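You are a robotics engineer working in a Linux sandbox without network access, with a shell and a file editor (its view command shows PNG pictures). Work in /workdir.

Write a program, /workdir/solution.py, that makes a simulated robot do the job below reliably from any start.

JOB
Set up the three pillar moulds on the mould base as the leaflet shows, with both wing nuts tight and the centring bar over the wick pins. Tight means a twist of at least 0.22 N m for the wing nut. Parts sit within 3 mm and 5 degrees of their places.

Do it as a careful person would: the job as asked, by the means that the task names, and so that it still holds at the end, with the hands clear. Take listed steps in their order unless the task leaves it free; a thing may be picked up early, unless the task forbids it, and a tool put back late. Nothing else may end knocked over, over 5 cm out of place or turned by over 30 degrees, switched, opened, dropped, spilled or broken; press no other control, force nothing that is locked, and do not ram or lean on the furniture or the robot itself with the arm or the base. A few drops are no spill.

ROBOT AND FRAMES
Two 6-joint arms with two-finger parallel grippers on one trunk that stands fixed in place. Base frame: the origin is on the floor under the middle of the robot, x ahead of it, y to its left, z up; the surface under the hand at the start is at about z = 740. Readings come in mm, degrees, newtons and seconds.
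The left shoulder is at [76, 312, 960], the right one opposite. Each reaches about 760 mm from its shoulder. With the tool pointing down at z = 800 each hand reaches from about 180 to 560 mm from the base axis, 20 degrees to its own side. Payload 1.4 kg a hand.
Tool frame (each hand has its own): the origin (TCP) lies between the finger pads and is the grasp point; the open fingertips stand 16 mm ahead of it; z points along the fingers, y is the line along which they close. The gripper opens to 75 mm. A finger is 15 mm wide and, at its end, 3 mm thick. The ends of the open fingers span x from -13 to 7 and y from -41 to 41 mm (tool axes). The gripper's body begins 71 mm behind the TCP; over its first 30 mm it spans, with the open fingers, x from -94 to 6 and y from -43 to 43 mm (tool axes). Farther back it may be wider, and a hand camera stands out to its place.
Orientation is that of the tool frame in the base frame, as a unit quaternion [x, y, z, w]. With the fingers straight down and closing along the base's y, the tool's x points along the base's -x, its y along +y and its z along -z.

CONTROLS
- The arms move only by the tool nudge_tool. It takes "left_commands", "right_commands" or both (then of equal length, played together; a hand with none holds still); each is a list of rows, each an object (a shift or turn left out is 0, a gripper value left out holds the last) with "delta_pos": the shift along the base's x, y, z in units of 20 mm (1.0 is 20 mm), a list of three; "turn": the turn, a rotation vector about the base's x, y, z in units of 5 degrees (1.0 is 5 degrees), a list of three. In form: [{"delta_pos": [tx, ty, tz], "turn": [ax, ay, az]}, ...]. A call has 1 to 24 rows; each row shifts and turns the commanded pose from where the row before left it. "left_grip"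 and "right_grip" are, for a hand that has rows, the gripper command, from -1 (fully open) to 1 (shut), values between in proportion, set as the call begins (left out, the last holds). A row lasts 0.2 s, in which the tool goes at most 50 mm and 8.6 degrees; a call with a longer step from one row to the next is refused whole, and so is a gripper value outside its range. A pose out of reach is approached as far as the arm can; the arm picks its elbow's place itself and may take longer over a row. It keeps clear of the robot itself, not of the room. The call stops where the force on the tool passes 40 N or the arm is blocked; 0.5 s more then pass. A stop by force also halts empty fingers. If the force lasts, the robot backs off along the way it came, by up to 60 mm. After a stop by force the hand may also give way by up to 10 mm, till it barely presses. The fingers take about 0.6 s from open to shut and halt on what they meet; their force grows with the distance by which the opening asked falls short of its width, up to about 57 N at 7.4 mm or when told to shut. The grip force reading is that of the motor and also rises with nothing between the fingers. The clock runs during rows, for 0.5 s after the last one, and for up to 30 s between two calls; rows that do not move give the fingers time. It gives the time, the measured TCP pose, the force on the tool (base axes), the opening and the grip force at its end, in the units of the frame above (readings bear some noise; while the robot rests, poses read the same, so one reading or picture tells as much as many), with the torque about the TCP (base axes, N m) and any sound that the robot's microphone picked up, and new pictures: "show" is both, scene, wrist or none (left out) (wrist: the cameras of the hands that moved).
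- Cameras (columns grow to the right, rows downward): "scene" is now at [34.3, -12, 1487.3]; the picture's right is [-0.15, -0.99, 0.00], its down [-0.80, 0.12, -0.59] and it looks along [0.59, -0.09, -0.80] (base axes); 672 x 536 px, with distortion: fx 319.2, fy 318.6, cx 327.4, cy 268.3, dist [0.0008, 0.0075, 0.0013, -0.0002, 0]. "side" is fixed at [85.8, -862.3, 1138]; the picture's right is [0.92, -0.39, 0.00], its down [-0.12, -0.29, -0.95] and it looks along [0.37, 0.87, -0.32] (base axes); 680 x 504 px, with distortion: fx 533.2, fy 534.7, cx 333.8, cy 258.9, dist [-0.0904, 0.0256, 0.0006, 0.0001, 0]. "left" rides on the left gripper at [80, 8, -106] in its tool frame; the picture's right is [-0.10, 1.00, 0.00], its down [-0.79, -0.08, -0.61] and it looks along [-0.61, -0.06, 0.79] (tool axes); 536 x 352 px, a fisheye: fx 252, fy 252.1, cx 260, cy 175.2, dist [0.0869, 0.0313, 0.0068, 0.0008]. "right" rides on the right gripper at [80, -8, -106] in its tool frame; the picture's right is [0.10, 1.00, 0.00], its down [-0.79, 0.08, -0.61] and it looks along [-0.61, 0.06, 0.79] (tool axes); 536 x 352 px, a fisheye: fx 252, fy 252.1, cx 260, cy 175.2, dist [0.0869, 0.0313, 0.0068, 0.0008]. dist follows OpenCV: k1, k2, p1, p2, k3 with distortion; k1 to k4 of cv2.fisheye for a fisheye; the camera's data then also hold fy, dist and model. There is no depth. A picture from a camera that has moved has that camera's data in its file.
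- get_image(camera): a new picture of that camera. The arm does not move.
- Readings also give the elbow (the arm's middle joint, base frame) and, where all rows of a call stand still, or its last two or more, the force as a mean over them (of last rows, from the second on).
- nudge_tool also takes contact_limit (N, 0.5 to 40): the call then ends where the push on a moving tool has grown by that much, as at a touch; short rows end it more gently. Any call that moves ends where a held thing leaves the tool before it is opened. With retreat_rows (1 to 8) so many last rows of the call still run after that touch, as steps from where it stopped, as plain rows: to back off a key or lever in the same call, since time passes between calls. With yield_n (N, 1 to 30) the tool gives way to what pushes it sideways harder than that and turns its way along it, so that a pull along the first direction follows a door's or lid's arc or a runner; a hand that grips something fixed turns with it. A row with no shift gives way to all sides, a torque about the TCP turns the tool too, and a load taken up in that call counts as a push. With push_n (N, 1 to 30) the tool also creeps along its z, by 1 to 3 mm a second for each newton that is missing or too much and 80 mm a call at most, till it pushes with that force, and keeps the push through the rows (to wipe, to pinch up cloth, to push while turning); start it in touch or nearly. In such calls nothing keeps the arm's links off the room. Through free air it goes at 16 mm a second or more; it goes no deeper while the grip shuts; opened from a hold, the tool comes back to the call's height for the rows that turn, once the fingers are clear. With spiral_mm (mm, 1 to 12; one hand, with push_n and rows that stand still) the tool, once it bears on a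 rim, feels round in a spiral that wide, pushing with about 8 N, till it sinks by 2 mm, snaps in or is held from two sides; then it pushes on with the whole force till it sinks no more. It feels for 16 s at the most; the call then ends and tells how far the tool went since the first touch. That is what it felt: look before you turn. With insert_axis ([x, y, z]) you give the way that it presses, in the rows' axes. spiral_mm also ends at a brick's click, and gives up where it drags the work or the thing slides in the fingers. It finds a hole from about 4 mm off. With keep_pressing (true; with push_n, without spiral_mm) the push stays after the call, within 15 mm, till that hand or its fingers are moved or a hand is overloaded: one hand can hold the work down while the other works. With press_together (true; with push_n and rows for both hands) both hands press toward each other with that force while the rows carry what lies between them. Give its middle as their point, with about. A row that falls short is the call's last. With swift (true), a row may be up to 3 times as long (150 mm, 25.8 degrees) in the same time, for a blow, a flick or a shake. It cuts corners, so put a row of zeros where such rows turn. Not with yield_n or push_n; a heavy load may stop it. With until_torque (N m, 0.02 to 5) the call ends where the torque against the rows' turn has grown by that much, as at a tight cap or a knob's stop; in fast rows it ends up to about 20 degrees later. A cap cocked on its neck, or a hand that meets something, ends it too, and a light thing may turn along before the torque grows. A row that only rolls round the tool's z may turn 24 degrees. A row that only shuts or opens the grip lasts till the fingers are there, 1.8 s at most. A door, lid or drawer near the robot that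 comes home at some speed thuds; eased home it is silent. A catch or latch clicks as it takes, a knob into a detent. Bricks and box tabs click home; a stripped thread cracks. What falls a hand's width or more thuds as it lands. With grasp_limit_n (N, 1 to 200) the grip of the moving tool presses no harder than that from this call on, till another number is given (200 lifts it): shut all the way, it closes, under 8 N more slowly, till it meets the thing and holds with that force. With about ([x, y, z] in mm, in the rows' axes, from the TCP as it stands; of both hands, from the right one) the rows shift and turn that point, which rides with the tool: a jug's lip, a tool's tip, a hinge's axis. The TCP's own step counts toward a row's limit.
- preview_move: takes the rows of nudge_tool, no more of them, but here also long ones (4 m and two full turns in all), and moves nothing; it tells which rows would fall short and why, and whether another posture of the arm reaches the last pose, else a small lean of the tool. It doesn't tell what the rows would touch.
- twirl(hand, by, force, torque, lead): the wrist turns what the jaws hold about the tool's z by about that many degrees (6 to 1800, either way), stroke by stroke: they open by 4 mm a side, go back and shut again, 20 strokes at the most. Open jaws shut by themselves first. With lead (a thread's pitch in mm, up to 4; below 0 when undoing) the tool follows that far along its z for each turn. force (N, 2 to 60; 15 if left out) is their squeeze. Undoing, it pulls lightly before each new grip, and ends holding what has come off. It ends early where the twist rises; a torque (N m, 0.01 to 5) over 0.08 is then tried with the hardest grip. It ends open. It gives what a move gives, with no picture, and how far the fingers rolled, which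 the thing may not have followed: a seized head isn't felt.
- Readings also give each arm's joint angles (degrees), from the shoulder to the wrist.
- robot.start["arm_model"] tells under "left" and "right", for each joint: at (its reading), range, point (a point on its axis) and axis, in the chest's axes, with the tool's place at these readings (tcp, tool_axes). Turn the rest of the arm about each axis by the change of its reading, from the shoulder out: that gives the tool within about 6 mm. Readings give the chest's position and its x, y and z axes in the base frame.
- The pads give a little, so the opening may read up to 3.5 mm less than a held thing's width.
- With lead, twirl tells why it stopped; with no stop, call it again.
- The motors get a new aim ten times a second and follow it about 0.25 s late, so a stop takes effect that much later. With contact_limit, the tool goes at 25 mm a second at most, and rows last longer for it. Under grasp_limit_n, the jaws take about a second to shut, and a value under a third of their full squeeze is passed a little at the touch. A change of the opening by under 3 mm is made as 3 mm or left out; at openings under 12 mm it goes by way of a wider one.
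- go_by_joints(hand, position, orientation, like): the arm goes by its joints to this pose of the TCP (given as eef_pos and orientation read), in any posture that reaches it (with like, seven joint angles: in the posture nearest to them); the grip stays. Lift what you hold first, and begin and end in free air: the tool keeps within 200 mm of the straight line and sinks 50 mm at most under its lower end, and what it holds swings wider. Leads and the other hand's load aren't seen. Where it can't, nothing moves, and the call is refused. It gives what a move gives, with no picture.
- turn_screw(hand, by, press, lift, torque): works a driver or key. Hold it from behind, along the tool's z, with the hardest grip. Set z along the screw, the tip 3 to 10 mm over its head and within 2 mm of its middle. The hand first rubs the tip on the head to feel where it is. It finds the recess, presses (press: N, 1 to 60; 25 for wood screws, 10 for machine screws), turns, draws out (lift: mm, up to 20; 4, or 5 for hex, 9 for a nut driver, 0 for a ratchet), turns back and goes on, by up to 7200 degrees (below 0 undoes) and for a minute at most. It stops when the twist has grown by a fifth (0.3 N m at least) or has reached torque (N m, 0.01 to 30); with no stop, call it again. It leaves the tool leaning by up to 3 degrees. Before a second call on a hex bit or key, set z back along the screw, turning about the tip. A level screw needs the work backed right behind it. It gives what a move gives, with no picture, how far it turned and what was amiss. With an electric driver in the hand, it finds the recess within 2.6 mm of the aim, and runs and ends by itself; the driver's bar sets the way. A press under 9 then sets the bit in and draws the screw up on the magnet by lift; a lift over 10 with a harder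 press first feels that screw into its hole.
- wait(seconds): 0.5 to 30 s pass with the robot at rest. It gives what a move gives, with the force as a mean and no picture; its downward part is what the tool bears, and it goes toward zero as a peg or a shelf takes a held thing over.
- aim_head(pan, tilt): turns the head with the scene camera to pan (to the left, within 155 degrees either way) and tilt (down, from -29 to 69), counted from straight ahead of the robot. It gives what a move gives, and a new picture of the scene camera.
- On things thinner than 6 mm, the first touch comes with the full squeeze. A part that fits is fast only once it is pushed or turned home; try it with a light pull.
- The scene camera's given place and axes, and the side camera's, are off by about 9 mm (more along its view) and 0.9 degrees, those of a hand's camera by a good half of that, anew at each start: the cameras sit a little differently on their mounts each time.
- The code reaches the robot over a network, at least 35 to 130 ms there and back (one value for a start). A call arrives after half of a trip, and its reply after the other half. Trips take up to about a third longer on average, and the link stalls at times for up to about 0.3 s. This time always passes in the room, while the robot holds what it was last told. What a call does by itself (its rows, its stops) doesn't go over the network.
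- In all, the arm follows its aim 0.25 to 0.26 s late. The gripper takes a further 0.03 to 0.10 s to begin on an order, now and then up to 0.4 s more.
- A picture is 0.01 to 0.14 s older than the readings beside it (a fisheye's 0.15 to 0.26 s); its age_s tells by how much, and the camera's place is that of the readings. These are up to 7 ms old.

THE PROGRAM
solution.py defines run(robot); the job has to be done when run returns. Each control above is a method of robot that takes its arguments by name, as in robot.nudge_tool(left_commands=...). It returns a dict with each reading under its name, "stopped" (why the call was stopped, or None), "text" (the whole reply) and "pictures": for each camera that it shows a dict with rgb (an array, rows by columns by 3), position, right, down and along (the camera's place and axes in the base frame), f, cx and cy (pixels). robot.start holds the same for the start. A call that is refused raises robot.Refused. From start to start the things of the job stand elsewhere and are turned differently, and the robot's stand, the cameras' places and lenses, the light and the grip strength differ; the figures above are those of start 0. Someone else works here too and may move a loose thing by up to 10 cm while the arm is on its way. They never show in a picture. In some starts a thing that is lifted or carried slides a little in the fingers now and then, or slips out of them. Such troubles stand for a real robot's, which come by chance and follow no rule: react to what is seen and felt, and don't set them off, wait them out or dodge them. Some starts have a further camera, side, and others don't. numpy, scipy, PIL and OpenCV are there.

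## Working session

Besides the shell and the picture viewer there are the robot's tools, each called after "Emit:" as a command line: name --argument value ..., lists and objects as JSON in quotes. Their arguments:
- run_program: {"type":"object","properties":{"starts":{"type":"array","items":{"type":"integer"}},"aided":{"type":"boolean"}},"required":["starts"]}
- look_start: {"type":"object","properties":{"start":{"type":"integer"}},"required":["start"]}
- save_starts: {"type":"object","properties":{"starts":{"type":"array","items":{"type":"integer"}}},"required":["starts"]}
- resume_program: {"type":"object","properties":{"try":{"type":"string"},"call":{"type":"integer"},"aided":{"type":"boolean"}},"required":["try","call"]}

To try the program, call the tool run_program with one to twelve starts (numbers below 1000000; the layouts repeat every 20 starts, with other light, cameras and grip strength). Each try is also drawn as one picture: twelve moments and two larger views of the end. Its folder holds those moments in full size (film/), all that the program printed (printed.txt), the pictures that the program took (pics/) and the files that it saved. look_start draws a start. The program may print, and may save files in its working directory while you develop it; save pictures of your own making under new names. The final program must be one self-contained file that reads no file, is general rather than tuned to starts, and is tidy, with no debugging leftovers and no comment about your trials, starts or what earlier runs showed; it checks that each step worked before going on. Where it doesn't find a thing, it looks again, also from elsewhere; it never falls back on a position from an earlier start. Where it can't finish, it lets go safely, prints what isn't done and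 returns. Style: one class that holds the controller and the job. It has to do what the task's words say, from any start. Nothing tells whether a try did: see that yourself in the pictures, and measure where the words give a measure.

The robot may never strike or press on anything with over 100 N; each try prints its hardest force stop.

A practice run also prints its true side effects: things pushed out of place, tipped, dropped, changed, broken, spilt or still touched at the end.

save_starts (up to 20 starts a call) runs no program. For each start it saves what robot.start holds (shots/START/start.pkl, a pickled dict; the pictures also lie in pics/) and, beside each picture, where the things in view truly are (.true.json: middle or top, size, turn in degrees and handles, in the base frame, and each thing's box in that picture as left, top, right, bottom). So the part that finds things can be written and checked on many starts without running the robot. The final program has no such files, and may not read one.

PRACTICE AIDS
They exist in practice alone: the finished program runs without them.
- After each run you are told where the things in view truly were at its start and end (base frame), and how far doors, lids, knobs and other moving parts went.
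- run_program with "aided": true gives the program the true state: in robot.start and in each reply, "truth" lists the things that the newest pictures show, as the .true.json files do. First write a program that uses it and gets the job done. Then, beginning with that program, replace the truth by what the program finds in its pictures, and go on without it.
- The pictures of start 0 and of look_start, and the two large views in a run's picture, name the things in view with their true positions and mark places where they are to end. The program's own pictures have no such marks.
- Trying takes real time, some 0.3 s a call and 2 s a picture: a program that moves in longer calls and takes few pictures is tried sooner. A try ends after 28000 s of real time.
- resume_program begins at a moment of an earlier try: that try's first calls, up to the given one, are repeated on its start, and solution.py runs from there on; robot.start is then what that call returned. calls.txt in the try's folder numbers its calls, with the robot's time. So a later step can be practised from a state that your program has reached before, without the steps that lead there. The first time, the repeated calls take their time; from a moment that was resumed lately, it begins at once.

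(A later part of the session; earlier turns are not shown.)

Emit:
run_program --starts '[0,1,2,11,15,19]' --aided true

```text
start 0: the program ran to its end; ended at 2139 s after 1294 calls; force stops 0; side effects: none; picture: runs/044_start0/film.png
truly, at the start (base frame, mm): mould base middle [400.0, -120.0, 798.0], turned -178.0 degrees; small seal middle [549.0, 208.0, 753.0], turned -70.0 degrees; wick pin middle [501.0, 274.0, 814.0], turned -90.0 degrees; small mould tube middle [396.0, 46.0, 757.0], turned -2.0 degrees; medium seal middle [301.0, 93.0, 755.0], turned -111.0 degrees; wick pin middle [502.0, 204.0, 814.0], turned -90.0 degrees; medium mould tube middle [470.0, 360.0, 761.0], turned -179.0 degrees; large seal middle [328.0, 187.0, 755.0], turned 122.0 degrees; wick pin middle [501.0, 135.0, 814.0], turned -90.0 degrees; large mould tube middle [408.0, 257.0, 789.0], turned -85.0 degrees; clamp plate middle [410.0, -371.0, 761.0], turned 0.0 degrees; centring bar middle [410.0, -443.0, 764.0], turned -1.0 degrees; wing nut middle [423.0, -222.0, 748.0], turned 66.0 degrees; wing nut middle [521.0, -255.0, 755.0], turned 103.0 degrees; black bag middle [140.0, 815.0, 949.0], its own corners [[8.0, 620.0, 948.0], [272.0, 620.0, 951.0], [272.0, 1020.0, 948.0], [8.0, 1020.0, 948.0]], 100% lying open; clamp board middle [410.0, -345.0, 749.0], turned -90.0 degrees
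truly, at the end (base frame, mm): mould base middle [400.0, -120.0, 798.0], turned -178.0 degrees; small seal middle [460.0, -119.0, 766.0], turned -35.0 degrees; wick pin middle [460.0, -119.0, 808.0], turned -142.0 degrees; small mould tube middle [459.0, -119.0, 803.0], turned -149.0 degrees; medium seal middle [400.0, -120.0, 765.0], turned -104.0 degrees; wick pin middle [399.0, -120.0, 808.0], turned -99.0 degrees; medium mould tube middle [400.0, -120.0, 803.0], turned 2.0 degrees; large seal middle [340.0, -122.0, 765.0], turned 136.0 degrees; wick pin middle [340.0, -122.0, 808.0], turned -44.0 degrees; large mould tube middle [340.0, -122.0, 803.0], turned -96.0 degrees; clamp plate middle [400.0, -120.0, 846.0], turned -178.0 degrees; centring bar middle [400.0, -121.0, 855.0], turned 1.0 degrees; wing nut middle [294.0, -123.0, 859.0], turned 119.0 degrees; wing nut middle [506.0, -117.0, 859.0], turned 88.0 degrees; seal board middle [409.0, 204.0, 755.0], turned -90.0 degrees; clamp board middle [410.0, -345.0, 749.0], turned -91.0 degrees
clamp plate: things are not where they were
The moulds are set up.
calls 1294 real 3541 cpu 112

start 1: the program ran to its end; ended at 4708 s after 2948 calls; force stops 0; side effects: none; picture: runs/044_start1/film.png
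truly, at the start (base frame, mm): mould base middle [382.0, -100.0, 798.0], turned 148.0 degrees; small seal middle [303.0, 169.0, 753.0], turned 103.0 degrees; wick pin middle [530.0, 248.0, 814.0], turned -87.0 degrees; small mould tube middle [485.0, 94.0, 789.0], turned -42.0 degrees; medium seal middle [338.0, 63.0, 755.0], turned 87.0 degrees; wick pin middle [534.0, 178.0, 814.0], turned -87.0 degrees; medium mould tube middle [381.0, 174.0, 789.0], turned 97.0 degrees; large seal middle [311.0, 246.0, 755.0], turned 29.0 degrees; wick pin middle [537.0, 109.0, 814.0], turned -87.0 degrees; large mould tube middle [474.0, 181.0, 789.0], turned 33.0 degrees; clamp plate middle [410.0, -421.0, 761.0], turned 0.0 degrees; centring bar middle [390.0, -549.0, 746.0], turned -169.0 degrees; wing nut middle [311.0, -320.0, 755.0], turned 90.0 degrees; wing nut middle [401.0, -361.0, 755.0], turned -157.0 degrees; black bag middle [140.0, 766.0, 949.0], its own corners [[8.0, 570.0, 948.0], [271.0, 570.0, 951.0], [271.0, 970.0, 948.0], [8.0, 970.0, 948.0]], 100% lying open; clamp board middle [410.0, -395.0, 749.0], turned -90.0 degrees
truly, at the end (base frame, mm): mould base middle [382.0, -100.0, 798.0], turned 148.0 degrees; small seal middle [432.0, -132.0, 766.0], turned -130.0 degrees; wick pin middle [330.0, -70.0, 808.0], turned -134.0 degrees; small mould tube middle [433.0, -133.0, 803.0], turned 4.0 degrees; medium seal middle [382.0, -100.0, 765.0], turned 14.0 degrees; wick pin middle [384.0, -99.0, 808.0], turned -103.0 degrees; medium mould tube middle [382.0, -100.0, 803.0], turned 51.0 degrees; large seal middle [331.0, -68.0, 765.0], turned 9.0 degrees; wick pin middle [434.0, -134.0, 808.0], turned -67.0 degrees; large mould tube middle [331.0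, -68.0, 803.0], turned 6.0 degrees; clamp plate middle [382.0, -100.0, 846.0], turned 148.0 degrees; centring bar middle [387.0, -75.0, 857.0], turned 161.0 degrees; wing nut middle [472.0, -156.0, 859.0], turned 113.0 degrees; wing nut middle [292.0, -44.0, 859.0], turned 123.0 degrees; clamp board middle [411.0, -395.0, 749.0], turned -90.0 degrees; seal board middle [442.0, 174.0, 755.0], turned -87.0 degrees
centring bar: it does not go over the pins
centring bar: it does not go over the pins
centring bar: it does not go over the pins
centring bar: it does not go over the pins
centring bar: it does not go over the pins
centring bar: it does not go over the pins
centring bar: it does not go over the pins
centring bar: it does not go over the pins
centring bar: it does not go over the pins
centring bar: it does not go over the pins
centring bar: it does not go over the pins
centring bar: it does not go over the pins
centring bar: it does not go over the pins
centring bar: it does not sit in its place
centring bar: the fingers did not close on it
centring bar: it does not go over the pins
Cannot go on: the centring bar could not be set up
Not done: centring bar not in place
calls 2948 real 8155 cpu 188

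start 2: the program ran to its end; ended at 835 s after 447 calls; force stops 0; side effects: pm seal0 is still touched; picture: runs/044_start2/film.png
truly, at the start (base frame, mm): mould base middle [405.0, -63.0, 798.0], turned 175.0 degrees; small seal middle [604.0, 41.0, 753.0], turned 16.0 degrees; wick pin middle [579.0, 220.0, 814.0], turned -97.0 degrees; small mould tube middle [410.0, 168.0, 789.0], turned 95.0 degrees; medium seal middle [486.0, 59.0, 755.0], turned 59.0 degrees; wick pin middle [571.0, 151.0, 814.0], turned -97.0 degrees; medium mould tube middle [526.0, 252.0, 789.0], turned -80.0 degrees; large seal middle [417.0, 268.0, 755.0], turned 134.0 degrees; wick pin middle [562.0, 82.0, 814.0], turned -97.0 degrees; large mould tube middle [528.0, 168.0, 789.0], turned -113.0 degrees; clamp plate middle [463.0, -415.0, 761.0], turned 1.0 degrees; centring bar middle [463.0, -561.0, 751.0], turned 87.0 degrees; wing nut middle [405.0, -272.0, 749.0], turned 4.0 degrees; wing nut middle [538.0, -348.0, 755.0], turned -99.0 degrees; black bag middle [190.0, 766.0, 949.0], its own corners [[58.0, 570.0, 948.0], [321.0, 570.0, 951.0], [321.0, 970.0, 948.0], [58.0, 970.0, 948.0]], 100% lying open; candle pack middle [-90.0, 660.0, 989.0], turned 1.0 degrees
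truly, at the end (base frame, mm): mould base middle [405.0, -63.0, 798.0], turned 175.0 degrees; small seal middle [125.0, -385.0, 971.0], turned -60.0 degrees; wick pin middle [579.0, 220.0, 814.0], turned -97.0 degrees; small mould tube middle [410.0, 168.0, 789.0], turned 95.0 degrees; medium seal middle [404.0, -63.0, 766.0], turned 36.0 degrees; wick pin middle [571.0, 151.0, 814.0], turned -97.0 degrees; medium mould tube middle [526.0, 252.0, 789.0], turned -80.0 degrees; large seal middle [345.0, -58.0, 765.0], turned 99.0 degrees; wick pin middle [561.0, 83.0, 814.0], turned -97.0 degrees; large mould tube middle [528.0, 168.0, 789.0], turned -113.0 degrees; clamp plate middle [463.0, -415.0, 761.0], turned 1.0 degrees; centring bar middle [463.0, -561.0, 751.0], turned 87.0 degrees; wing nut middle [405.0, -272.0, 749.0], turned 4.0 degrees; wing nut middle [538.0, -348.0, 755.0], turned -99.0 degrees; clamp board middle [462.0, -389.0, 749.0], turned -89.0 degrees; seal board middle [480.0, 163.0, 755.0], turned -97.0 degrees
small seal: things are not where they were
Cannot go on: the small seal is nowhere to be seen
Not done: small seal not in place, large wick pin not in place, medium wick pin not in place, small wick pin not in place, large tube not in place, medium tube not in place, small tube not in place, clamp plate not in place, wing nut not in place, wing nut not in place, centring bar not in place, wing nut not tight, wing nut not tight
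calls 447 real 1102 cpu 157

start 11: the program ran to its end; ended at 2592 s after 1583 calls; force stops 0; side effects: none; picture: runs/044_start11/film.png
truly, at the start (base frame, mm): mould base middle [427.0, -111.0, 798.0], turned 159.0 degrees; small seal middle [605.0, 146.0, 752.0], turned 25.0 degrees; wick pin middle [552.0, 274.0, 814.0], turned -90.0 degrees; small mould tube middle [647.0, 216.0, 757.0], turned -88.0 degrees; medium seal middle [342.0, 80.0, 752.0], turned -52.0 degrees; wick pin middle [552.0, 204.0, 814.0], turned -90.0 degrees; medium mould tube middle [447.0, 45.0, 761.0], turned -177.0 degrees; large seal middle [370.0, 275.0, 755.0], turned -114.0 degrees; wick pin middle [550.0, 135.0, 814.0], turned -90.0 degrees; large mould tube middle [477.0, 162.0, 789.0], turned 94.0 degrees; clamp plate middle [460.0, -371.0, 761.0], turned 0.0 degrees; centring bar middle [366.0, -447.0, 760.0], turned -178.0 degrees; wing nut middle [404.0, -253.0, 755.0], turned 99.0 degrees; wing nut middle [555.0, -282.0, 755.0], turned -161.0 degrees; clamp board middle [460.0, -345.0, 749.0], turned -90.0 degrees; black bag middle [190.0, 815.0, 949.0], its own corners [[58.0, 620.0, 948.0], [322.0, 620.0, 951.0], [322.0, 1020.0, 948.0], [58.0, 1020.0, 948.0]], 100% lying open
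truly, at the end (base frame, mm): mould base middle [427.0, -111.0, 798.0], turned 159.0 degrees; small seal middle [484.0, -132.0, 766.0], turned -89.0 degrees; wick pin middle [372.0, -90.0, 808.0], turned -111.0 degrees; small mould tube middle [484.0, -132.0, 803.0], turned 9.0 degrees; medium seal middle [428.0, -112.0, 765.0], turned 0.0 degrees; wick pin middle [428.0, -112.0, 808.0], turned -106.0 degrees; medium mould tube middle [427.0, -112.0, 803.0], turned -105.0 degrees; large seal middle [371.0, -90.0, 765.0], turned -129.0 degrees; wick pin middle [484.0, -133.0, 808.0], turned -88.0 degrees; large mould tube middle [372.0, -90.0, 803.0], turned 56.0 degrees; clamp plate middle [428.0, -111.0, 846.0], turned 159.0 degrees; centring bar middle [429.0, -111.0, 855.0], turned 159.0 degrees; wing nut middle [328.0, -74.0, 859.0], turned 123.0 degrees; wing nut middle [527.0, -149.0, 859.0], turned 38.0 degrees; seal board middle [460.0, 205.0, 755.0], turned -90.0 degrees; clamp board middle [460.0, -345.0, 749.0], turned -90.0 degrees
small seal: no grasp is in reach
small seal: no grasp is in reach
small seal: no grasp is in reach
small seal: no grasp is in reach
small seal: no grasp is in reach
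small seal: no grasp is in reach
small seal: no grasp is in reach
small seal: no grasp is in reach
small seal: no grasp is in reach
small seal: no grasp is in reach
small seal: no grasp is in reach
The moulds are set up.
calls 1583 real 4162 cpu 151

start 15: the program ran to its end; ended at 2540 s after 1508 calls; force stops 0; side effects: none; picture: runs/044_start15/film.png
truly, at the start (base frame, mm): mould base middle [455.0, -118.0, 798.0], turned -29.0 degrees; small seal middle [596.0, 97.0, 754.0], turned 21.0 degrees; wick pin middle [551.0, 224.0, 814.0], turned -90.0 degrees; small mould tube middle [591.0, 332.0, 757.0], turned 166.0 degrees; medium seal middle [319.0, 37.0, 752.0], turned -122.0 degrees; wick pin middle [551.0, 154.0, 814.0], turned -90.0 degrees; medium mould tube middle [457.0, 258.0, 789.0], turned 30.0 degrees; large seal middle [386.0, 257.0, 755.0], turned 93.0 degrees; wick pin middle [551.0, 85.0, 814.0], turned -90.0 degrees; large mould tube middle [414.0, 81.0, 789.0], turned -95.0 degrees; clamp plate middle [460.0, -421.0, 761.0], turned 0.0 degrees; centring bar middle [496.0, -546.0, 752.0], turned 115.0 degrees; wing nut middle [383.0, -347.0, 755.0], turned -130.0 degrees; wing nut middle [540.0, -337.0, 755.0], turned 74.0 degrees; seal board middle [460.0, 155.0, 755.0], turned -90.0 degrees; clamp board middle [460.0, -395.0, 749.0], turned -90.0 degrees
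truly, at the end (base frame, mm): mould base middle [455.0, -118.0, 798.0], turned -29.0 degrees; small seal middle [402.0, -89.0, 765.0], turned -71.0 degrees; wick pin middle [402.0, -89.0, 808.0], turned -117.0 degrees; small mould tube middle [402.0, -89.0, 803.0], turned 8.0 degrees; medium seal middle [455.0, -118.0, 765.0], turned 164.0 degrees; wick pin middle [455.0, -117.0, 808.0], turned -135.0 degrees; medium mould tube middle [455.0, -117.0, 803.0], turned -60.0 degrees; large seal middle [507.0, -147.0, 765.0], turned -4.0 degrees; wick pin middle [508.0, -146.0, 808.0], turned -98.0 degrees; large mould tube middle [507.0, -146.0, 803.0], turned -133.0 degrees; clamp plate middle [455.0, -118.0, 846.0], turned -28.0 degrees; centring bar middle [455.0, -117.0, 855.0], turned 151.0 degrees; wing nut middle [362.0, -67.0, 859.0], turned 118.0 degrees; wing nut middle [548.0, -169.0, 859.0], turned 69.0 degrees; seal board middle [460.0, 155.0, 755.0], turned -90.0 degrees; clamp board middle [460.0, -395.0, 749.0], turned -90.0 degrees
small seal: no grasp is in reach
small seal: no grasp is in reach
small seal: no grasp is in reach
small seal: no grasp is in reach
large tube: things are not where they were
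small tube: it slipped out of the fingers
The moulds are set up.
calls 1508 real 4267 cpu 137

start 19: the program ran to its end; ended at 2603 s after 1531 calls; force stops 0; side effects: none; picture: runs/044_start19/film.png
truly, at the start (base frame, mm): mould base middle [441.0, 77.0, 798.0], turned 8.0 degrees; small seal middle [434.0, 323.0, 755.0], turned 178.0 degrees; wick pin middle [502.0, 374.0, 814.0], turned -90.0 degrees; small mould tube middle [590.0, 264.0, 757.0], turned -89.0 degrees; medium seal middle [420.0, 251.0, 755.0], turned 172.0 degrees; wick pin middle [502.0, 304.0, 814.0], turned -90.0 degrees; medium mould tube middle [588.0, 331.0, 761.0], turned -96.0 degrees; large seal middle [452.0, 402.0, 755.0], turned -170.0 degrees; wick pin middle [500.0, 235.0, 814.0], turned -90.0 degrees; large mould tube middle [278.0, 433.0, 784.0], turned 54.0 degrees; clamp plate middle [405.0, -267.0, 761.0], turned 1.0 degrees; centring bar middle [351.0, -372.0, 753.0], turned 43.0 degrees; wing nut middle [335.0, -142.0, 755.0], turned -60.0 degrees; wing nut middle [491.0, -201.0, 755.0], turned 102.0 degrees; clamp board middle [405.0, -241.0, 749.0], turned -89.0 degrees; seal board middle [410.0, 305.0, 755.0], turned -90.0 degrees
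truly, at the end (base frame, mm): mould base middle [439.0, 79.0, 798.0], turned 7.0 degrees; small seal middle [379.0, 72.0, 765.0], turned 81.0 degrees; wick pin middle [499.0, 85.0, 808.0], turned 113.0 degrees; small mould tube middle [379.0, 72.0, 803.0], turned -53.0 degrees; medium seal middle [439.0, 80.0, 765.0], turned 129.0 degrees; wick pin middle [439.0, 78.0, 810.0], turned 145.0 degrees; medium mould tube middle [439.0, 80.0, 803.0], turned -77.0 degrees; large seal middle [499.0, 87.0, 765.0], turned -166.0 degrees; wick pin middle [380.0, 71.0, 808.0], turned -142.0 degrees; large mould tube middle [498.0, 87.0, 803.0], turned -77.0 degrees; clamp plate middle [439.0, 79.0, 846.0], turned 7.0 degrees; centring bar middle [440.0, 78.0, 855.0], turned 7.0 degrees; wing nut middle [544.0, 92.0, 859.0], turned -21.0 degrees; wing nut middle [334.0, 67.0, 859.0], turned 113.0 degrees; seal board middle [410.0, 305.0, 755.0], turned -90.0 degrees; clamp board middle [405.0, -241.0, 749.0], turned -89.0 degrees
small seal: things are not where they were
wing nut: it slipped out of the fingers
wing nut: it has turned in the fingers
The moulds are set up.
calls 1531 real 4733 cpu 121
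```

```bash
cd /workdir; ls; ls runs | tail -20; wc -l src/*.py; nproc
```

```text
003_start18.pkl
003_start5.pkl
D.pkl
G.pkl
acc.py
aim.py
all.py
an.py
build.py
cam.py
cl.py
core.py
d0.txt
d1.py
d1.txt
d10.py
d2.py
d3.py
d4.py
d5.py
d6.py
d7.py
d8.py
d9.py
data.py
dev.py
devsol.py
devtail.py
dry.py
e1.py
e2.py
e3.py
e4.py
e5.py
e6.py
ed.py
fake.py
fv.py
layouts.txt
lib0.py
lm.py
lm2.py
m1.py
mk.py
mont.py
nutfit.pkl
o1.txt
o2.txt
old_vis.py
oor.py
osc.py
pics
pins.py
pk.py
pk2.py
prof.py
pv.py
q1.py
q2.py
rest.py
rest2.py
runs
s1.py
s10.py
s11.py
s12.py
s2.py
s3.py
s4.py
s5.py
s6.py
s7.py
s8.py
s9.py
shots
solution.py
src
src_old1
src_old2
src_old3
src_old4
src_old5
src_old6
src_old7
st.py
start0
t1.py
t10.py
t11.py
t12.py
t13.py
t14.py
t15.py
t16.py
t17.py
t18.py
t19.py
t2.py
t20.py
t21.py
t22.py
t23.py
t24.py
t25.py
t26.py
t27.py
t28.py
t29.py
t3.py
t30.py
t31.py
t4.py
t5.py
t6.py
t7.py
t8.py
t9.py
t_list.py
t_list2.py
t_plan.py
tmp
v
w2.py
why.py
x1.py
x2.py
x3.py
x4.py
x5.py
x6.py
037_start3
038_start12
038_start23
038_start3
039_start23
040_start16
040_start17
040_start3
040_start6
040_start7
040_start9
041_start6
042_start6
043_start6
044_start0
044_start1
044_start11
044_start15
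044_start19
044_start2
  409 src/ctl.py
  195 src/find.py
  491 src/job.py
  153 src/kin.py
   49 src/seek.py
  157 src/shapes.py
  339 src/vis.py
 1793 total
2
```

```bash
cd /workdir; cat src/job.py
```

```text
from ctl import *
#--
    def check_hold(self, arm, v):
        """See how the held part sits in the fingers."""
        held = arm.held
        lever = np.eye(6)
        lever[:3, 3:] = np.radians(np.cross(np.eye(3), held.first[:3, 3] - held.grasp.pad)).T
        doubt = lever @ np.diag(held.part.give) ** 2 @ lever.T
        tool = v.T @ inv(arm.mount)
        held.part.T = tool @ held.T
        others = [(shape, inv(tool) @ T) for shape, T in self.around(held.part, held.part.T)]
        own = Bag(**{**vars(v), 'T': arm.mount})
        found = max((fit([own], held.part.shape, frame(x * X) @ held.T, doubt, others, (6, 4, 3, 2, 2), held.first) for x in (0, -3, 3)),
                    key=lambda f: f.score)
        if found.score > .4:
            held.T = found.T
        held.part.T = tool @ held.T

    # Planning

    def awkwardness(self, arm, part, poses, aims, opening, rise, touch):
        """The cost of working on a part with the tool at each pose; infinite where it is out of reach or meets something."""
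        cost = np.full(len(poses), np.inf)
        at = np.flatnonzero((poses[:, 2, 2] < -.05) & (abs(poses[:, 2, 1]) < .6))
        ways = np.array([poses[at], poses[at] @ frame(-BACK * Z), frame(rise * Z) @ poses[at]])
        q = joints(arm, ways)
        spare = room(arm, q).min(0)
        fine = spare > 1
        if fine.any():
            free = np.minimum(*(self.clearance(arm, way, min(75, opening), part, touch) for way in ways[:2, fine]))
            sight = np.linspace((ways[0, fine] @ arm.mount)[:, :3, 3], aims[at[fine]], 30, axis=1)[:, :-3]
            way_in = np.minimum(*(self.headroom(arm, ways[0, fine] @ frame(-back * Z), min(75, opening), part) for back in (BACK, 22)))
            cost[at[fine]] = np.where(free > 0, 12 / spare[fine] + 6 / (abs(free) + .5) + (q[0, fine, 5] / 150) ** 2
                                      + np.interp(q[:, fine, 2].min(0), [28, 36, 48], [12, 5, 0]) + np.interp(way_in, [0, 15], [7, 0])
                                      + np.interp(self.least_gap(sight, 0, part), [0, 12], [4, 0]), np.inf)
        return cost

    def choices(self, part, places, rise, gape=None, grasps=None):
        """For each arm, place and grasp, how awkward the best tool pose is, and how the part is turned for it."""
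        places = np.array(places)[:, None] @ part.same
        aims = places[..., :3, 3].reshape(-1, 3) + 12 * Z
        cost = np.array([[self.awkwardness(arm, part, (places @ g.T).reshape(-1, 4, 4), aims, g.width + (gape or g.gape), rise, g.touch)
                          .reshape(places.shape[:2]) + g.cost / 2 for g in grasps or part.grasps] for arm in self.arms]).swapaxes(1, 2)
        return cost.min(3), places[np.arange(len(places))[:, None], cost.argmin(3)]

    def improvise(self, part, n=2500):
        """Rough grasps, drawn at random, for shifting a part that the proper ones do not reach."""
        found, draw = [], self.chance
        for ends, across, width in part.pinches:
            S = part.T @ part.same[draw.integers(len(part.same), size=n)]
            skew, along, depth = draw.normal(0, .12, (n, 3)), draw.uniform(-1, 1, n), draw.uniform(5, 14.5, n)
            line = S[:, :3, :3] @ across
            y = unit(line + skew)
            z = unit(cross(y, cross(draw.normal(0, .8, (n, 3)) * [1, 1, 0] - Z, y)))
            R, pads = np.stack([cross(y, z), y, z], 2), np.outer(depth, Z) - 2 * X
            points = np.insert(np.mean(ends, 0) + np.outer(along, np.ptp(ends, axis=0) / 2), 3, 1, axis=1)
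            poses = frames((S @ points[..., None])[:, :3, 0] - (R @ pads[..., None])[..., 0], R)
            own = 30 * np.linalg.norm(skew, axis=1) + 4 * abs(along) + depth / 2
            for arm in self.arms:
                cost = own + np.maximum(*(self.awkwardness(arm, part, poses, poses[:, :3, 3], width + gape, 30, part.flat) for gape in (0, 13)))
                for i in np.argsort(cost)[:min(8, np.isfinite(cost).sum())]:
                    twist = frame(pads[i], turn(np.degrees(np.cross(line[i] @ R[i], Y)))) @ frame(-pads[i])
                    found.append((cost[i], Bag(T=inv(part.T) @ poses[i], pad=pads[i], width=width, gape=13, touch=part.flat,
                                               rough=True, twist=twist, cost=2 * own[i])))
        return [g for _, g in sorted(found, key=lambda pair: pair[0])[:10]]

    def rested(self, part, R, yaws, count):
        """Poses of the part, turned by R and then about the vertical, on free and level spots between it and the base."""
        ends = np.array([board.T[:3, 3] for board in self.boards])
        x, y = spread(ends[:, 0].mean() + np.arange(-100, 131, 23), np.arange(ends[1, 1] - 85, ends[0, 1] + 86, 23))
        P = np.c_[x, y, self.level_under(np.c_[x, y, x])]
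        P = P[(P[:, 2] <= BOARD) & (self.least_gap((P + 45 * Z)[:, None], 0, part) > 35)]
        P = P[np.argsort(np.linalg.norm(P - part.T[:3, 3], axis=1) + np.linalg.norm(P - self.base.T[:3, 3], axis=1))]
        turns = ROUND[::24 // yaws] @ resting(part, R)
        half = np.ptp(put(turns[0], corners(part)), axis=0) / 2 + 8
        outline = np.column_stack(spread(*(np.linspace(-h, h, 2 + int(h / 8)) for h in half[:2]), [15])) @ ROUND[::24 // yaws, :3, :3].swapaxes(1, 2)
        chosen, poses = [], np.zeros((0, 4, 4))
        for p in P:
            if len(chosen) < count and all(np.linalg.norm(p - c) > 55 for c in chosen):
                level = (self.level_under((outline + p).reshape(-1, 3)) == p[2]).reshape(yaws, -1).all(1)
                fine = level & (self.least_gap(outline + p, 0, part) > 14)
                chosen, poses = chosen + [p] * int(fine.any()), np.r_[poses, frame(p) @ turns[fine]]
        return poses

    def sweeps(self, arm, nut, T):
        """How far each grasp can turn a nut at T in one stroke, for starts ten degrees apart."""
        way = screwed(T[:3, 3], np.arange(0, 360, 10))[:, None] @ T @ np.array([g.T for g in nut.grasps])
        q = joints(arm, way)
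        fine = (room(arm, q) > 2) & (q[..., 2] > 42) & (room(arm, joints(arm, way @ frame(-25 * Z))) > 0) & [not g.touch for g in nut.grasps]
        if fine.any():
            fine[fine] = self.clearance(arm, way[fine], 50, nut) > .5
        fine &= np.roll(fine, -1, 0) & (abs(np.roll(q[..., 5], -1, 0) - q[..., 5]) < 60)
        return np.array([np.cumprod(np.roll(fine, -k, 0), 0).sum(0) for k in range(36)]) * 10

    def goals(self, part):
        """The options for bringing a part home; a nut must leave the wrist room to turn it."""
        home = self.base.T @ part.home
        if part.kind != 'nut':
            return self.choices(part, [home], part.rise, 7)
        sweeps = np.array([self.sweeps(arm, part, home) for arm in self.arms])
        places = home @ frames(np.zeros(3), spin(Z, -np.arange(0, 360, 10)))
        cost = np.array([[self.awkwardness(arm, part, places @ g.T, places[:, :3, 3] + 12 * Z, 50, part.rise + 4, False) + 20 * (g.width < 30)
                          for g in part.grasps] for arm in self.arms]).swapaxes(1, 2)
        cost = np.where(sweeps > 70, cost + 4 - np.minimum(sweeps, 200) / 40, np.inf)
        return cost, np.broadcast_to(places[:, None], sweeps.shape + (4, 4))

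    def plan(self, part):
        """The next move of a part: straight to its goal if that is easy, else to a spot from which it is."""
        def move(grasps, start, end, final):
            cost = start[0] + end[0] + self.chance.uniform(0, 2 * int(part.failures), start[0].shape)
            i, j, k = np.unravel_index(cost.argmin(), cost.shape)
            return Bag(cost=cost.min(), arm=self.arms[i], grasp=grasps[k], start=start[1][i, 0, k], end=end[1][i, j, k], final=final)
        start = self.choices(part, [part.T], 30)
        lying = part.T[2, 2] < .8 if part.kind == 'nut' else abs(part.T[2, 2]) < .8
        final = not (lying and part.kind == 'nut')
        if final:
            goal = self.goals(part)
        else:
            goals = np.concatenate([self.rested(part, turn(X * lean), 12, 8) for lean in (24, 31, 37)])
            cost, poses = self.choices(part, goals, 30)
            goal = cost + np.interp(goals[:, 2, 2], [.8, .91], [6, 0])[:, None], poses
        moves = [move(part.grasps, start, goal, final)]
        stops = np.zeros((0, 4, 4))
        if moves[0].cost > (9 if final else 22) or part.failures > 2:
            if final and part.kind != 'pin':
                stops = self.rested(part, np.eye(3), 24 if len(part.same) < 24 else 1, 16)
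            if lying:
                stops = np.r_[stops, self.rested(part, turn(X * part.leans[-1]), 12, 8)]
        if len(stops):
            cost, poses = self.choices(part, stops, 30)
            onward = (cost + goal[0].min(1, keepdims=True)).min((0, 2))[:, None] + 1
            moves.append(move(part.grasps, start, (cost + onward, poses), False))
            rough = self.improvise(part) if min(m.cost for m in moves) > 35 or part.failures > 2 else []
            if rough:
                start = self.choices(part, [part.T], 30, grasps=rough)
                for places, later in (stops, onward - 15), (self.rested(part, part.T[:3, :3], 12, 6), 40):
                    if len(places):
                        cost, poses = self.choices(part, places, 30, grasps=rough)
                        moves.append(move(rough, start, (cost + later, poses), False))
        best = min(moves, key=lambda m: m.cost)
        if best.cost == np.inf:
            raise Setback('no grasp is in reach')
        return best

    # Handling

    def take(self, arm, part, g, force):
        """Move in on a part from behind the grasp and shut the fingers on it."""
        before = arm.opening

        def give_up(why):
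            self.grip(arm, before)
            self.back_off(arm)
            raise Setback(why)
        for back in (22, 8, 0):
            goal = part.T @ g.T @ frame(-back * Z)
            self.line(arm, goal)
            if (inv(self.pose(arm)) @ goal)[2, 3] > 4.5 and self.now[arm.side + '_force'] @ goal[:3, 2] < -8:
                give_up('something is in the way')
        self.settle(arm, part.T @ g.T, .8, 2, g.pad)
        if g.touch:
            self.line(arm, frame(-2 * Z) @ part.T @ g.T, touch=True)
        width = self.grip(arm, 0, force)
        if not max(g.width * (.3 if g.rough else 1) - 5, 1) < width < g.width + (8 if g.rough else 3 if force < 200 else .5):
            give_up('the fingers did not close on it')
        first = moved(frame(), gap(inv(self.pose(arm)) @ part.T @ g.T, frame()) * [1, 0, 1, 0, 1, 0]) @ g.twist @ inv(g.T)
        arm.held = Bag(part=part, T=first, first=first, grasp=g, width=width, origin=part.T)

    def pick(self, move, part):
        """Lift a part after a last look, which tells more across the line of sight than along it."""
        arm, g = self.make_way(move.arm), move.grasp
        part.T = move.start
        self.grip(arm, min(75, g.width + g.gape))
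        self.travel(arm, part.T @ g.T @ frame(-BACK * Z))
        v = self.look(arm, part.T[:3, 3])
        found = self.refit(part, [v], 14, [4, 4, .7, .5, .5, 2])
        if found.score < .35:
            raise Setback('it is not where it was')
        depth = unit((part.T - v.T)[:3, 3] * [1, 1, 0])
        part.T = frame(-.7 * depth * np.clip((found.T - part.T)[:3, 3] @ depth, -3, 3)) @ found.T
        self.take(arm, part, g, part.force)
        self.line(arm, frame(30 * Z) @ self.pose(arm), 6)

    def release(self, arm, back=BACK):
        held, arm.held = arm.held, None
        held.part.T = self.pose(arm) @ held.T
        self.grip(arm, np.clip(held.width + (7 if held.part.kind == 'plate' else 11), 14, 75))
        self.back_off(arm, back)

    def lower(self, arm, T, end=-1.):
        """Lower the held part toward a pose till it is there or bears on something."""
        stalls = 0
        while self.height(arm, T) > end and stalls < 2:
            before = self.height(arm, T)
            self.line(arm, frame(Z * min(before - 3.5, before * .4)) @ T @ inv(arm.held.T), 3, touch=True)
            stalls = stalls + 1 if before - self.height(arm, T) < 1 else 0

    def press(self, arm, T, force, shake):
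        """Push the held part down toward a pose with a growing force."""
        held, drift = arm.held, np.zeros(6)
        miss = gap(self.pose(arm) @ held.T, T)
        for push in [*np.arange(4, force, 3), force, force]:
            before, goal = miss[2], frame(Z * miss[2]) @ T @ inv(held.T)
            drift += .5 * (joints(arm, goal) - joints(arm, self.pose(arm))) * (push > 4)
            stopped = self.bear(arm, goal, held.T[:3, 3], -push * Z, shake, drift)
            miss = gap(self.pose(arm) @ held.T, T)
            if stopped or miss[2] < -6 or np.linalg.norm(miss[:2]) > 6 or (miss[2] < 1.5 and before - miss[2] < 1.2):
                break
        self.relax(arm)

    def set_down(self, arm, T):
        """Put the held part down; one that leans is only skimmed onto its edge, from which it tips upright."""
        self.travel(arm, frame(25 * Z) @ T @ inv(arm.held.T))
        self.check_hold(arm, self.look(arm, T[:3, 3]))
        if .7 < T[2, 2] < .93:
            self.hover(arm, frame(14 * T[:3, 2] * [1, 1, 0]) @ T, 6)
            self.line(arm, T @ inv(arm.held.T), 3, touch=True)
        else:
            self.lower(arm, T, -4)
            self.relax(arm)
        self.release(arm)

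    def plain_spot(self, arm, T):
        """A pose near T in which the camera sees the held part's foot against the bare table."""
        poses = frames(T[:3, 3] + [s * r + Z * h for h in (10, 50) for r in (50, 80, 110) for s in ring(1, 0, n=12)], T[:3, :3])
        poses = poses[(room(arm, joints(arm, poses)) > 2) & (self.clearance(arm, poses) > 15)]
        if not len(poses):
            return T
        feet, eyes = (poses @ arm.held.T)[:, :3, 3], (poses @ arm.mount)[:, :3, 3]
        behind = np.linspace(feet, feet + (feet - eyes) * ((TABLE - feet[:, 2]) / (feet - eyes)[:, 2])[:, None], 8, axis=1)
        free = np.min([distance(t, behind).min(1) for t in self.things if t.T is not None and t is not arm.held.part], 0)
        return poses[np.argmax(np.minimum(free, 35) - np.linalg.norm(poses[:, :3, 3] - T[:3, 3], axis=1) / 20)]

    def hover(self, arm, T, height):
        """Bring the held part exactly over a pose."""
        self.settle(arm, frame(height * Z) @ T @ inv(arm.held.T), .6, 4, arm.held.T[:3, 3])

    def height(self, arm, T):
        """How far the held part is over a pose."""
        return (self.pose(arm) @ arm.held.T - T)[2, 3]

    def anchor(self, arm, thing, views, reach, doubt):
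        """Let a thing whose place is known show where the hand is; gives the fit."""
        found = self.refit(thing, views, reach, doubt)
        if found.score > .45:
            shift = frame(thing.T[:3, 3] - found.T[:3, 3])
            arm.foot = shift @ arm.foot
            for v in views:
                v.T = shift @ v.T
        return found

    def take_aim(self, arm, T):
        """See where the held part and its place are from the hand."""
        part = arm.held.part
        v = self.look(arm, T[:3, 3])
        if part.kind in ('pin', 'tube'):
            seal = min(self.seals, key=lambda s: np.linalg.norm(s.T[:3, 3] - T[:3, 3]))
            self.anchor(arm, seal, [v], 4, [1.5, 1.5, .2, .2, .2, .2])
        if part.kind != 'pin':
            self.check_hold(arm, v)

    def thread(self, arm, T):
        """Turn the held nut onto its stud, and try it with a light pull."""
        held = arm.held
        self.lower(arm, T, -4)
        down = frame(self.height(arm, T) * Z) @ T @ inv(held.T)
        self.bear(arm, down, held.T[:3, 3], -3 * Z)
        way = screwed(T[:3, 3], np.arange(5, 61, 5)) @ down
        self.follow(arm, way, touch=True)
        before = self.height(arm, T)
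        self.bear(arm, way[-1], held.T[:3, 3], 5 * Z)
        caught = self.height(arm, T) < min(before + 3.5, 3.5)
        self.relax(arm)
        return caught

    def push_home(self, arm, T):
        """Lower the held part into its place and press it home."""
        part = arm.held.part
        self.lower(arm, T)
        self.press(arm, T, part.push, part.shake)
        self.look(arm, T[:3, 3])
        return self.height(arm, T) < part.mouth / 3 + 2.5

    def seat(self, arm, T):
        """Bring the held part home, feeling about for its place if it does not go in at once."""
        held, part = arm.held, arm.held.part
        above = frame((part.rise + 8) * Z) @ T
        if part.kind == 'pin':
            self.travel(arm, self.plain_spot(arm, above @ inv(held.T)), 15)
            self.check_hold(arm, self.snap(arm))
        self.travel(arm, above @ inv(held.T), 15)
        self.hover(arm, T, part.rise + 4)
        self.take_aim(arm, T)
        across = unit((T @ inv(held.T))[:3, 1] * [1, 1, 0])
        for aside in (ASIDE[1:6] * 1.4 if part.kind == 'nut' else ASIDE) @ [np.cross(across, Z), across]:
            self.hover(arm, T, part.mouth + 4)
            self.take_aim(arm, T)
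            self.hover(arm, frame(aside) @ T, part.mouth + 2.5)
            if (self.thread if part.kind == 'nut' else self.push_home)(arm, frame(aside) @ T):
                break
        else:
            self.hover(arm, T, part.rise + 8)
            raise Setback('it does not go into its place')
        self.release(arm, 25 if part.kind == 'nut' else BACK)
        part.T = frame(T[:3, 3], part.T[:3, :3]) if part.kind == 'nut' else T
        found = self.refit(part, [self.look(arm, T[:3, 3])], 6, [2, 2, 1, 2, 2, 2])
        miss = abs(gap(found.T, part.T))
        part.seated = found.score > .3 and miss[:3].max() < 5 and miss[3:5].max() < 6
        if not part.seated:
            part.T = found.T
            raise Setback('it does not sit in its place')

    def install(self, part):
        """Take a part one move nearer to its place."""
        self.locate(part)
        self.inspect(part)
        home = self.base.T @ part.home
        miss = (part.T - home)[:3, 3]
        if part is not self.bar and np.linalg.norm(miss[:2]) < 2.2 and -10 < miss[2] < 2.2 and part.T[2, 2] > .996:
            part.seated, part.T = True, frame(home[:3, 3] + miss[2] * Z, spin(Z, angle(Z, X, part.T[:3, 0]))) if part.kind == 'nut' else home
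            return
        move = self.plan(part)
        self.pick(move, part)
        part.failures += .4 * (not move.final)
        (self.set_down if not move.final else self.seat_bar if part is self.bar else self.seat)(move.arm, move.end)

    def stroke(self, nut):
        """Turn a nut on as far as a wrist goes; gives whether it is tight."""
        sweeps = np.array([self.sweeps(arm, nut, nut.T)[::18] for arm in self.arms])
        worth = np.minimum(sweeps, 200) / [1 + g.cost / 15 for g in nut.grasps]
        worth /= np.reshape([1 + np.linalg.norm((self.pose(arm) - nut.T)[:3, 3]) / 900 for arm in self.arms], (2, 1, 1))
        i, j, k = np.unravel_index(worth.argmax(), worth.shape)
        if not sweeps[i, j, k]:
            raise Setback('no grasp is in reach')
        arm, g, nut.T = self.make_way(self.arms[i]), nut.grasps[k], nut.T @ nut.same[j]
        if not g.width + 9 < arm.opening < 52:
            self.grip(arm, g.width + 11)
        self.travel(arm, nut.T @ g.T @ frame(-25 * Z), 8)
        found = self.anchor(arm, nut, [self.look(arm, nut.T[:3, 3])], 6, [2, 2, .5, .3, .3, 8])
        if found.score > .45:
            nut.T = frame(nut.T[:3, 3], spin(Z, angle(Z, X, found.T[:3, 0])))
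        self.take(arm, nut, g, 200)

        def turned(degrees):
            return screwed((self.pose(arm) @ arm.held.T)[:3, 3], degrees) @ self.pose(arm)

        def twist():
            return self.now[arm.side + '_ft_torque'][2]
        start, tight = self.pose(arm), False
        if self.follow(arm, turned(np.arange(5, min(sweeps[i, j, k] + 1, 221), 5)), until_torque=.25):
            for _ in range(5):
                self.follow(arm, turned([2, 4]), touch=True)
                tight = twist() > TIGHT
                if tight:
                    break
            self.relax(arm)
        after = screwed(nut.T[:3, 3], (10 - angle(Z, start[:3, 1], self.pose(arm)[:3, 1])) % 360 - 10) @ nut.T
        self.release(arm, 25)
        nut.T = after
        return tight

    def tighten(self, nut):
        """Screw a nut down; after a setback it has to be seen on its stud again."""
        if not nut.seated:
            return self.install(nut)
        try:
            nut.tight = any(self.stroke(nut) for _ in range(40))
        finally:
            nut.seated = nut.tight
            for arm in self.arms:
                if arm.held:
                    self.release(arm, 25)

    def tips(self, views):
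        """Where the views show the tips of the pins, which lean in their holes."""
        found = []
        for pin in self.pins:
            top = frame(put(pin.T, 126 * Z))
            others = self.around(pin, top)
            T = slide(views, PIN_TIP, top, 18, others, level=True)
            found.append(fit(views, PIN_TIP, T, [3, 3, 2, 2, 2, 1], others, (3, 2, 2), slack=.3).T[:3, 3])
        return np.array(found)

    def slip_on(self, arm, T):
        """Slip the held bar over the pins at a slant, one by one, each following it to the next one's tip."""
        held, views = arm.held, []
        for side in (-1, 1):
            self.travel(arm, carried(arm, self.raised(arm, T @ frame(55 * side * Y) @ inv(held.T), 42, 6)), 10)
            views.append(self.snap(arm) if views else self.look(arm, T[:3, 3]))
            self.check_hold(arm, views[-1])
        self.anchor(arm, self.plate, views, 6, [3, 3, 3, .3, .3, .3])
        tips = put(inv(T), self.tips(views))
        tips = tips[np.argsort(-tips[:, 0])]
        tips[:, 2] = tips[:, 2].mean()
        stages = [(pin, depth, 5) for pin in range(3) for depth in (-2.2, -2, 3)] + [(2, 8, 2.5), (2, 13, 0)]
        for pin, depth, slant in [(0, -12, 5), *stages]:
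            goal = T @ frame(tips[pin] - depth * Z, turn(slant * Y)) @ frame(-HOLES[pin])
            self.line(arm, goal @ inv(held.T), 3, touch=True)
            if depth > 0 and (put(self.pose(arm) @ held.T, HOLES) - put(goal, HOLES))[:, 2].max() > 2.8:
                return False
        self.lay_bar(arm, T)
        self.check_hold(arm, self.snap(arm))
        return abs(put(inv(T) @ self.bar.T, HOLES)[:, 2]).max() < 6

    def lay_bar(self, arm, T):
        self.hover(arm, T, 3)
        self.lower(arm, T)
        self.relax(arm)

    def seat_bar(self, arm, T):
        """Put the held bar over the pins, and shift it till it lies in the middle."""
        bar, g = self.bar, arm.held.grasp
        for _ in range(5):
            if self.slip_on(arm, T):
                break
            self.relax(arm)
            self.line(arm, frame(32 * Z) @ self.pose(arm), 4)
        else:
            raise Setback('it does not go over the pins')
        for tolerance in 1.6, 1.8, 2, 2.2, 2.4:
            self.release(arm)
            views = self.two_views(T[:3, 3], bar)
            for v in views:
                self.anchor(arm, self.plate, [v], 4, [2, 2, 2, .3, .3, .3])
            bar.T = T
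            found, flat = (self.refit(bar, views, 12, [4, 4, loose, loose, loose, 3], .3) for loose in (3, .2))
            if flat.score < max(.4, found.score - .1):
                bar.T = found.T
                break
            bar.T = flat.T
            bar.seated = np.linalg.norm(put(inv(T) @ bar.T, HOLES) - HOLES, axis=1).max() < tolerance
            if bar.seated:
                return
            self.grip(self.make_way(arm), g.width + g.gape)
            self.travel(arm, bar.T @ g.T @ frame(-BACK * Z))
            self.anchor(arm, bar, [self.look(arm, T[:3, 3])], 6, [2, 2, 2, .3, .3, 1])
            self.take(arm, bar, g, bar.force)
            self.lay_bar(arm, T)
        raise Setback('it does not sit in its place')

    def empty_hands(self):
        for arm in self.arms:
            if arm.held:
                self.set_down(arm, arm.held.origin)

    def persist(self, part, step, done):
        """Repeat a step till it has worked, putting back what is in hand after each setback."""
        for _ in range(16):
            if done():
                return
            try:
                self.empty_hands()
                step(part)
            except Setback as trouble:
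                part.failures += 1
                print(f'{part.name}: {trouble}')
        if not done():
            raise LookupError(f'the {part.name} could not be set up')

    def get_ready(self):
        self.fold(self.left)
        for arm in self.arms:
            self.park(arm)
        self.find_bench()
        self.calibrate()

    def assemble(self):
        for part in self.parts:
            self.persist(part, self.install, lambda: part.seated)
            if part is self.nuts[-1]:
                for nut in self.nuts:
                    self.persist(nut, self.tighten, lambda: nut.tight)

    def withdraw(self):
        self.empty_hands()
        for arm in self.arms:
            self.park(arm)

    def run(self):
        for steps in (self.get_ready, self.assemble), (self.withdraw,):
            try:
                for step in steps:
                    step()
            except (Setback, LookupError, self.robot.Refused) as trouble:
                print('Cannot go on:', trouble)
        undone = [f'{p.name} not in place' for p in self.parts if not p.seated] + ['wing nut not tight' for n in self.nuts if not n.tight]
        print('Not done: ' + ', '.join(undone) if undone else 'The moulds are set up.')


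def run(robot):
    Moulds(robot).run()
```

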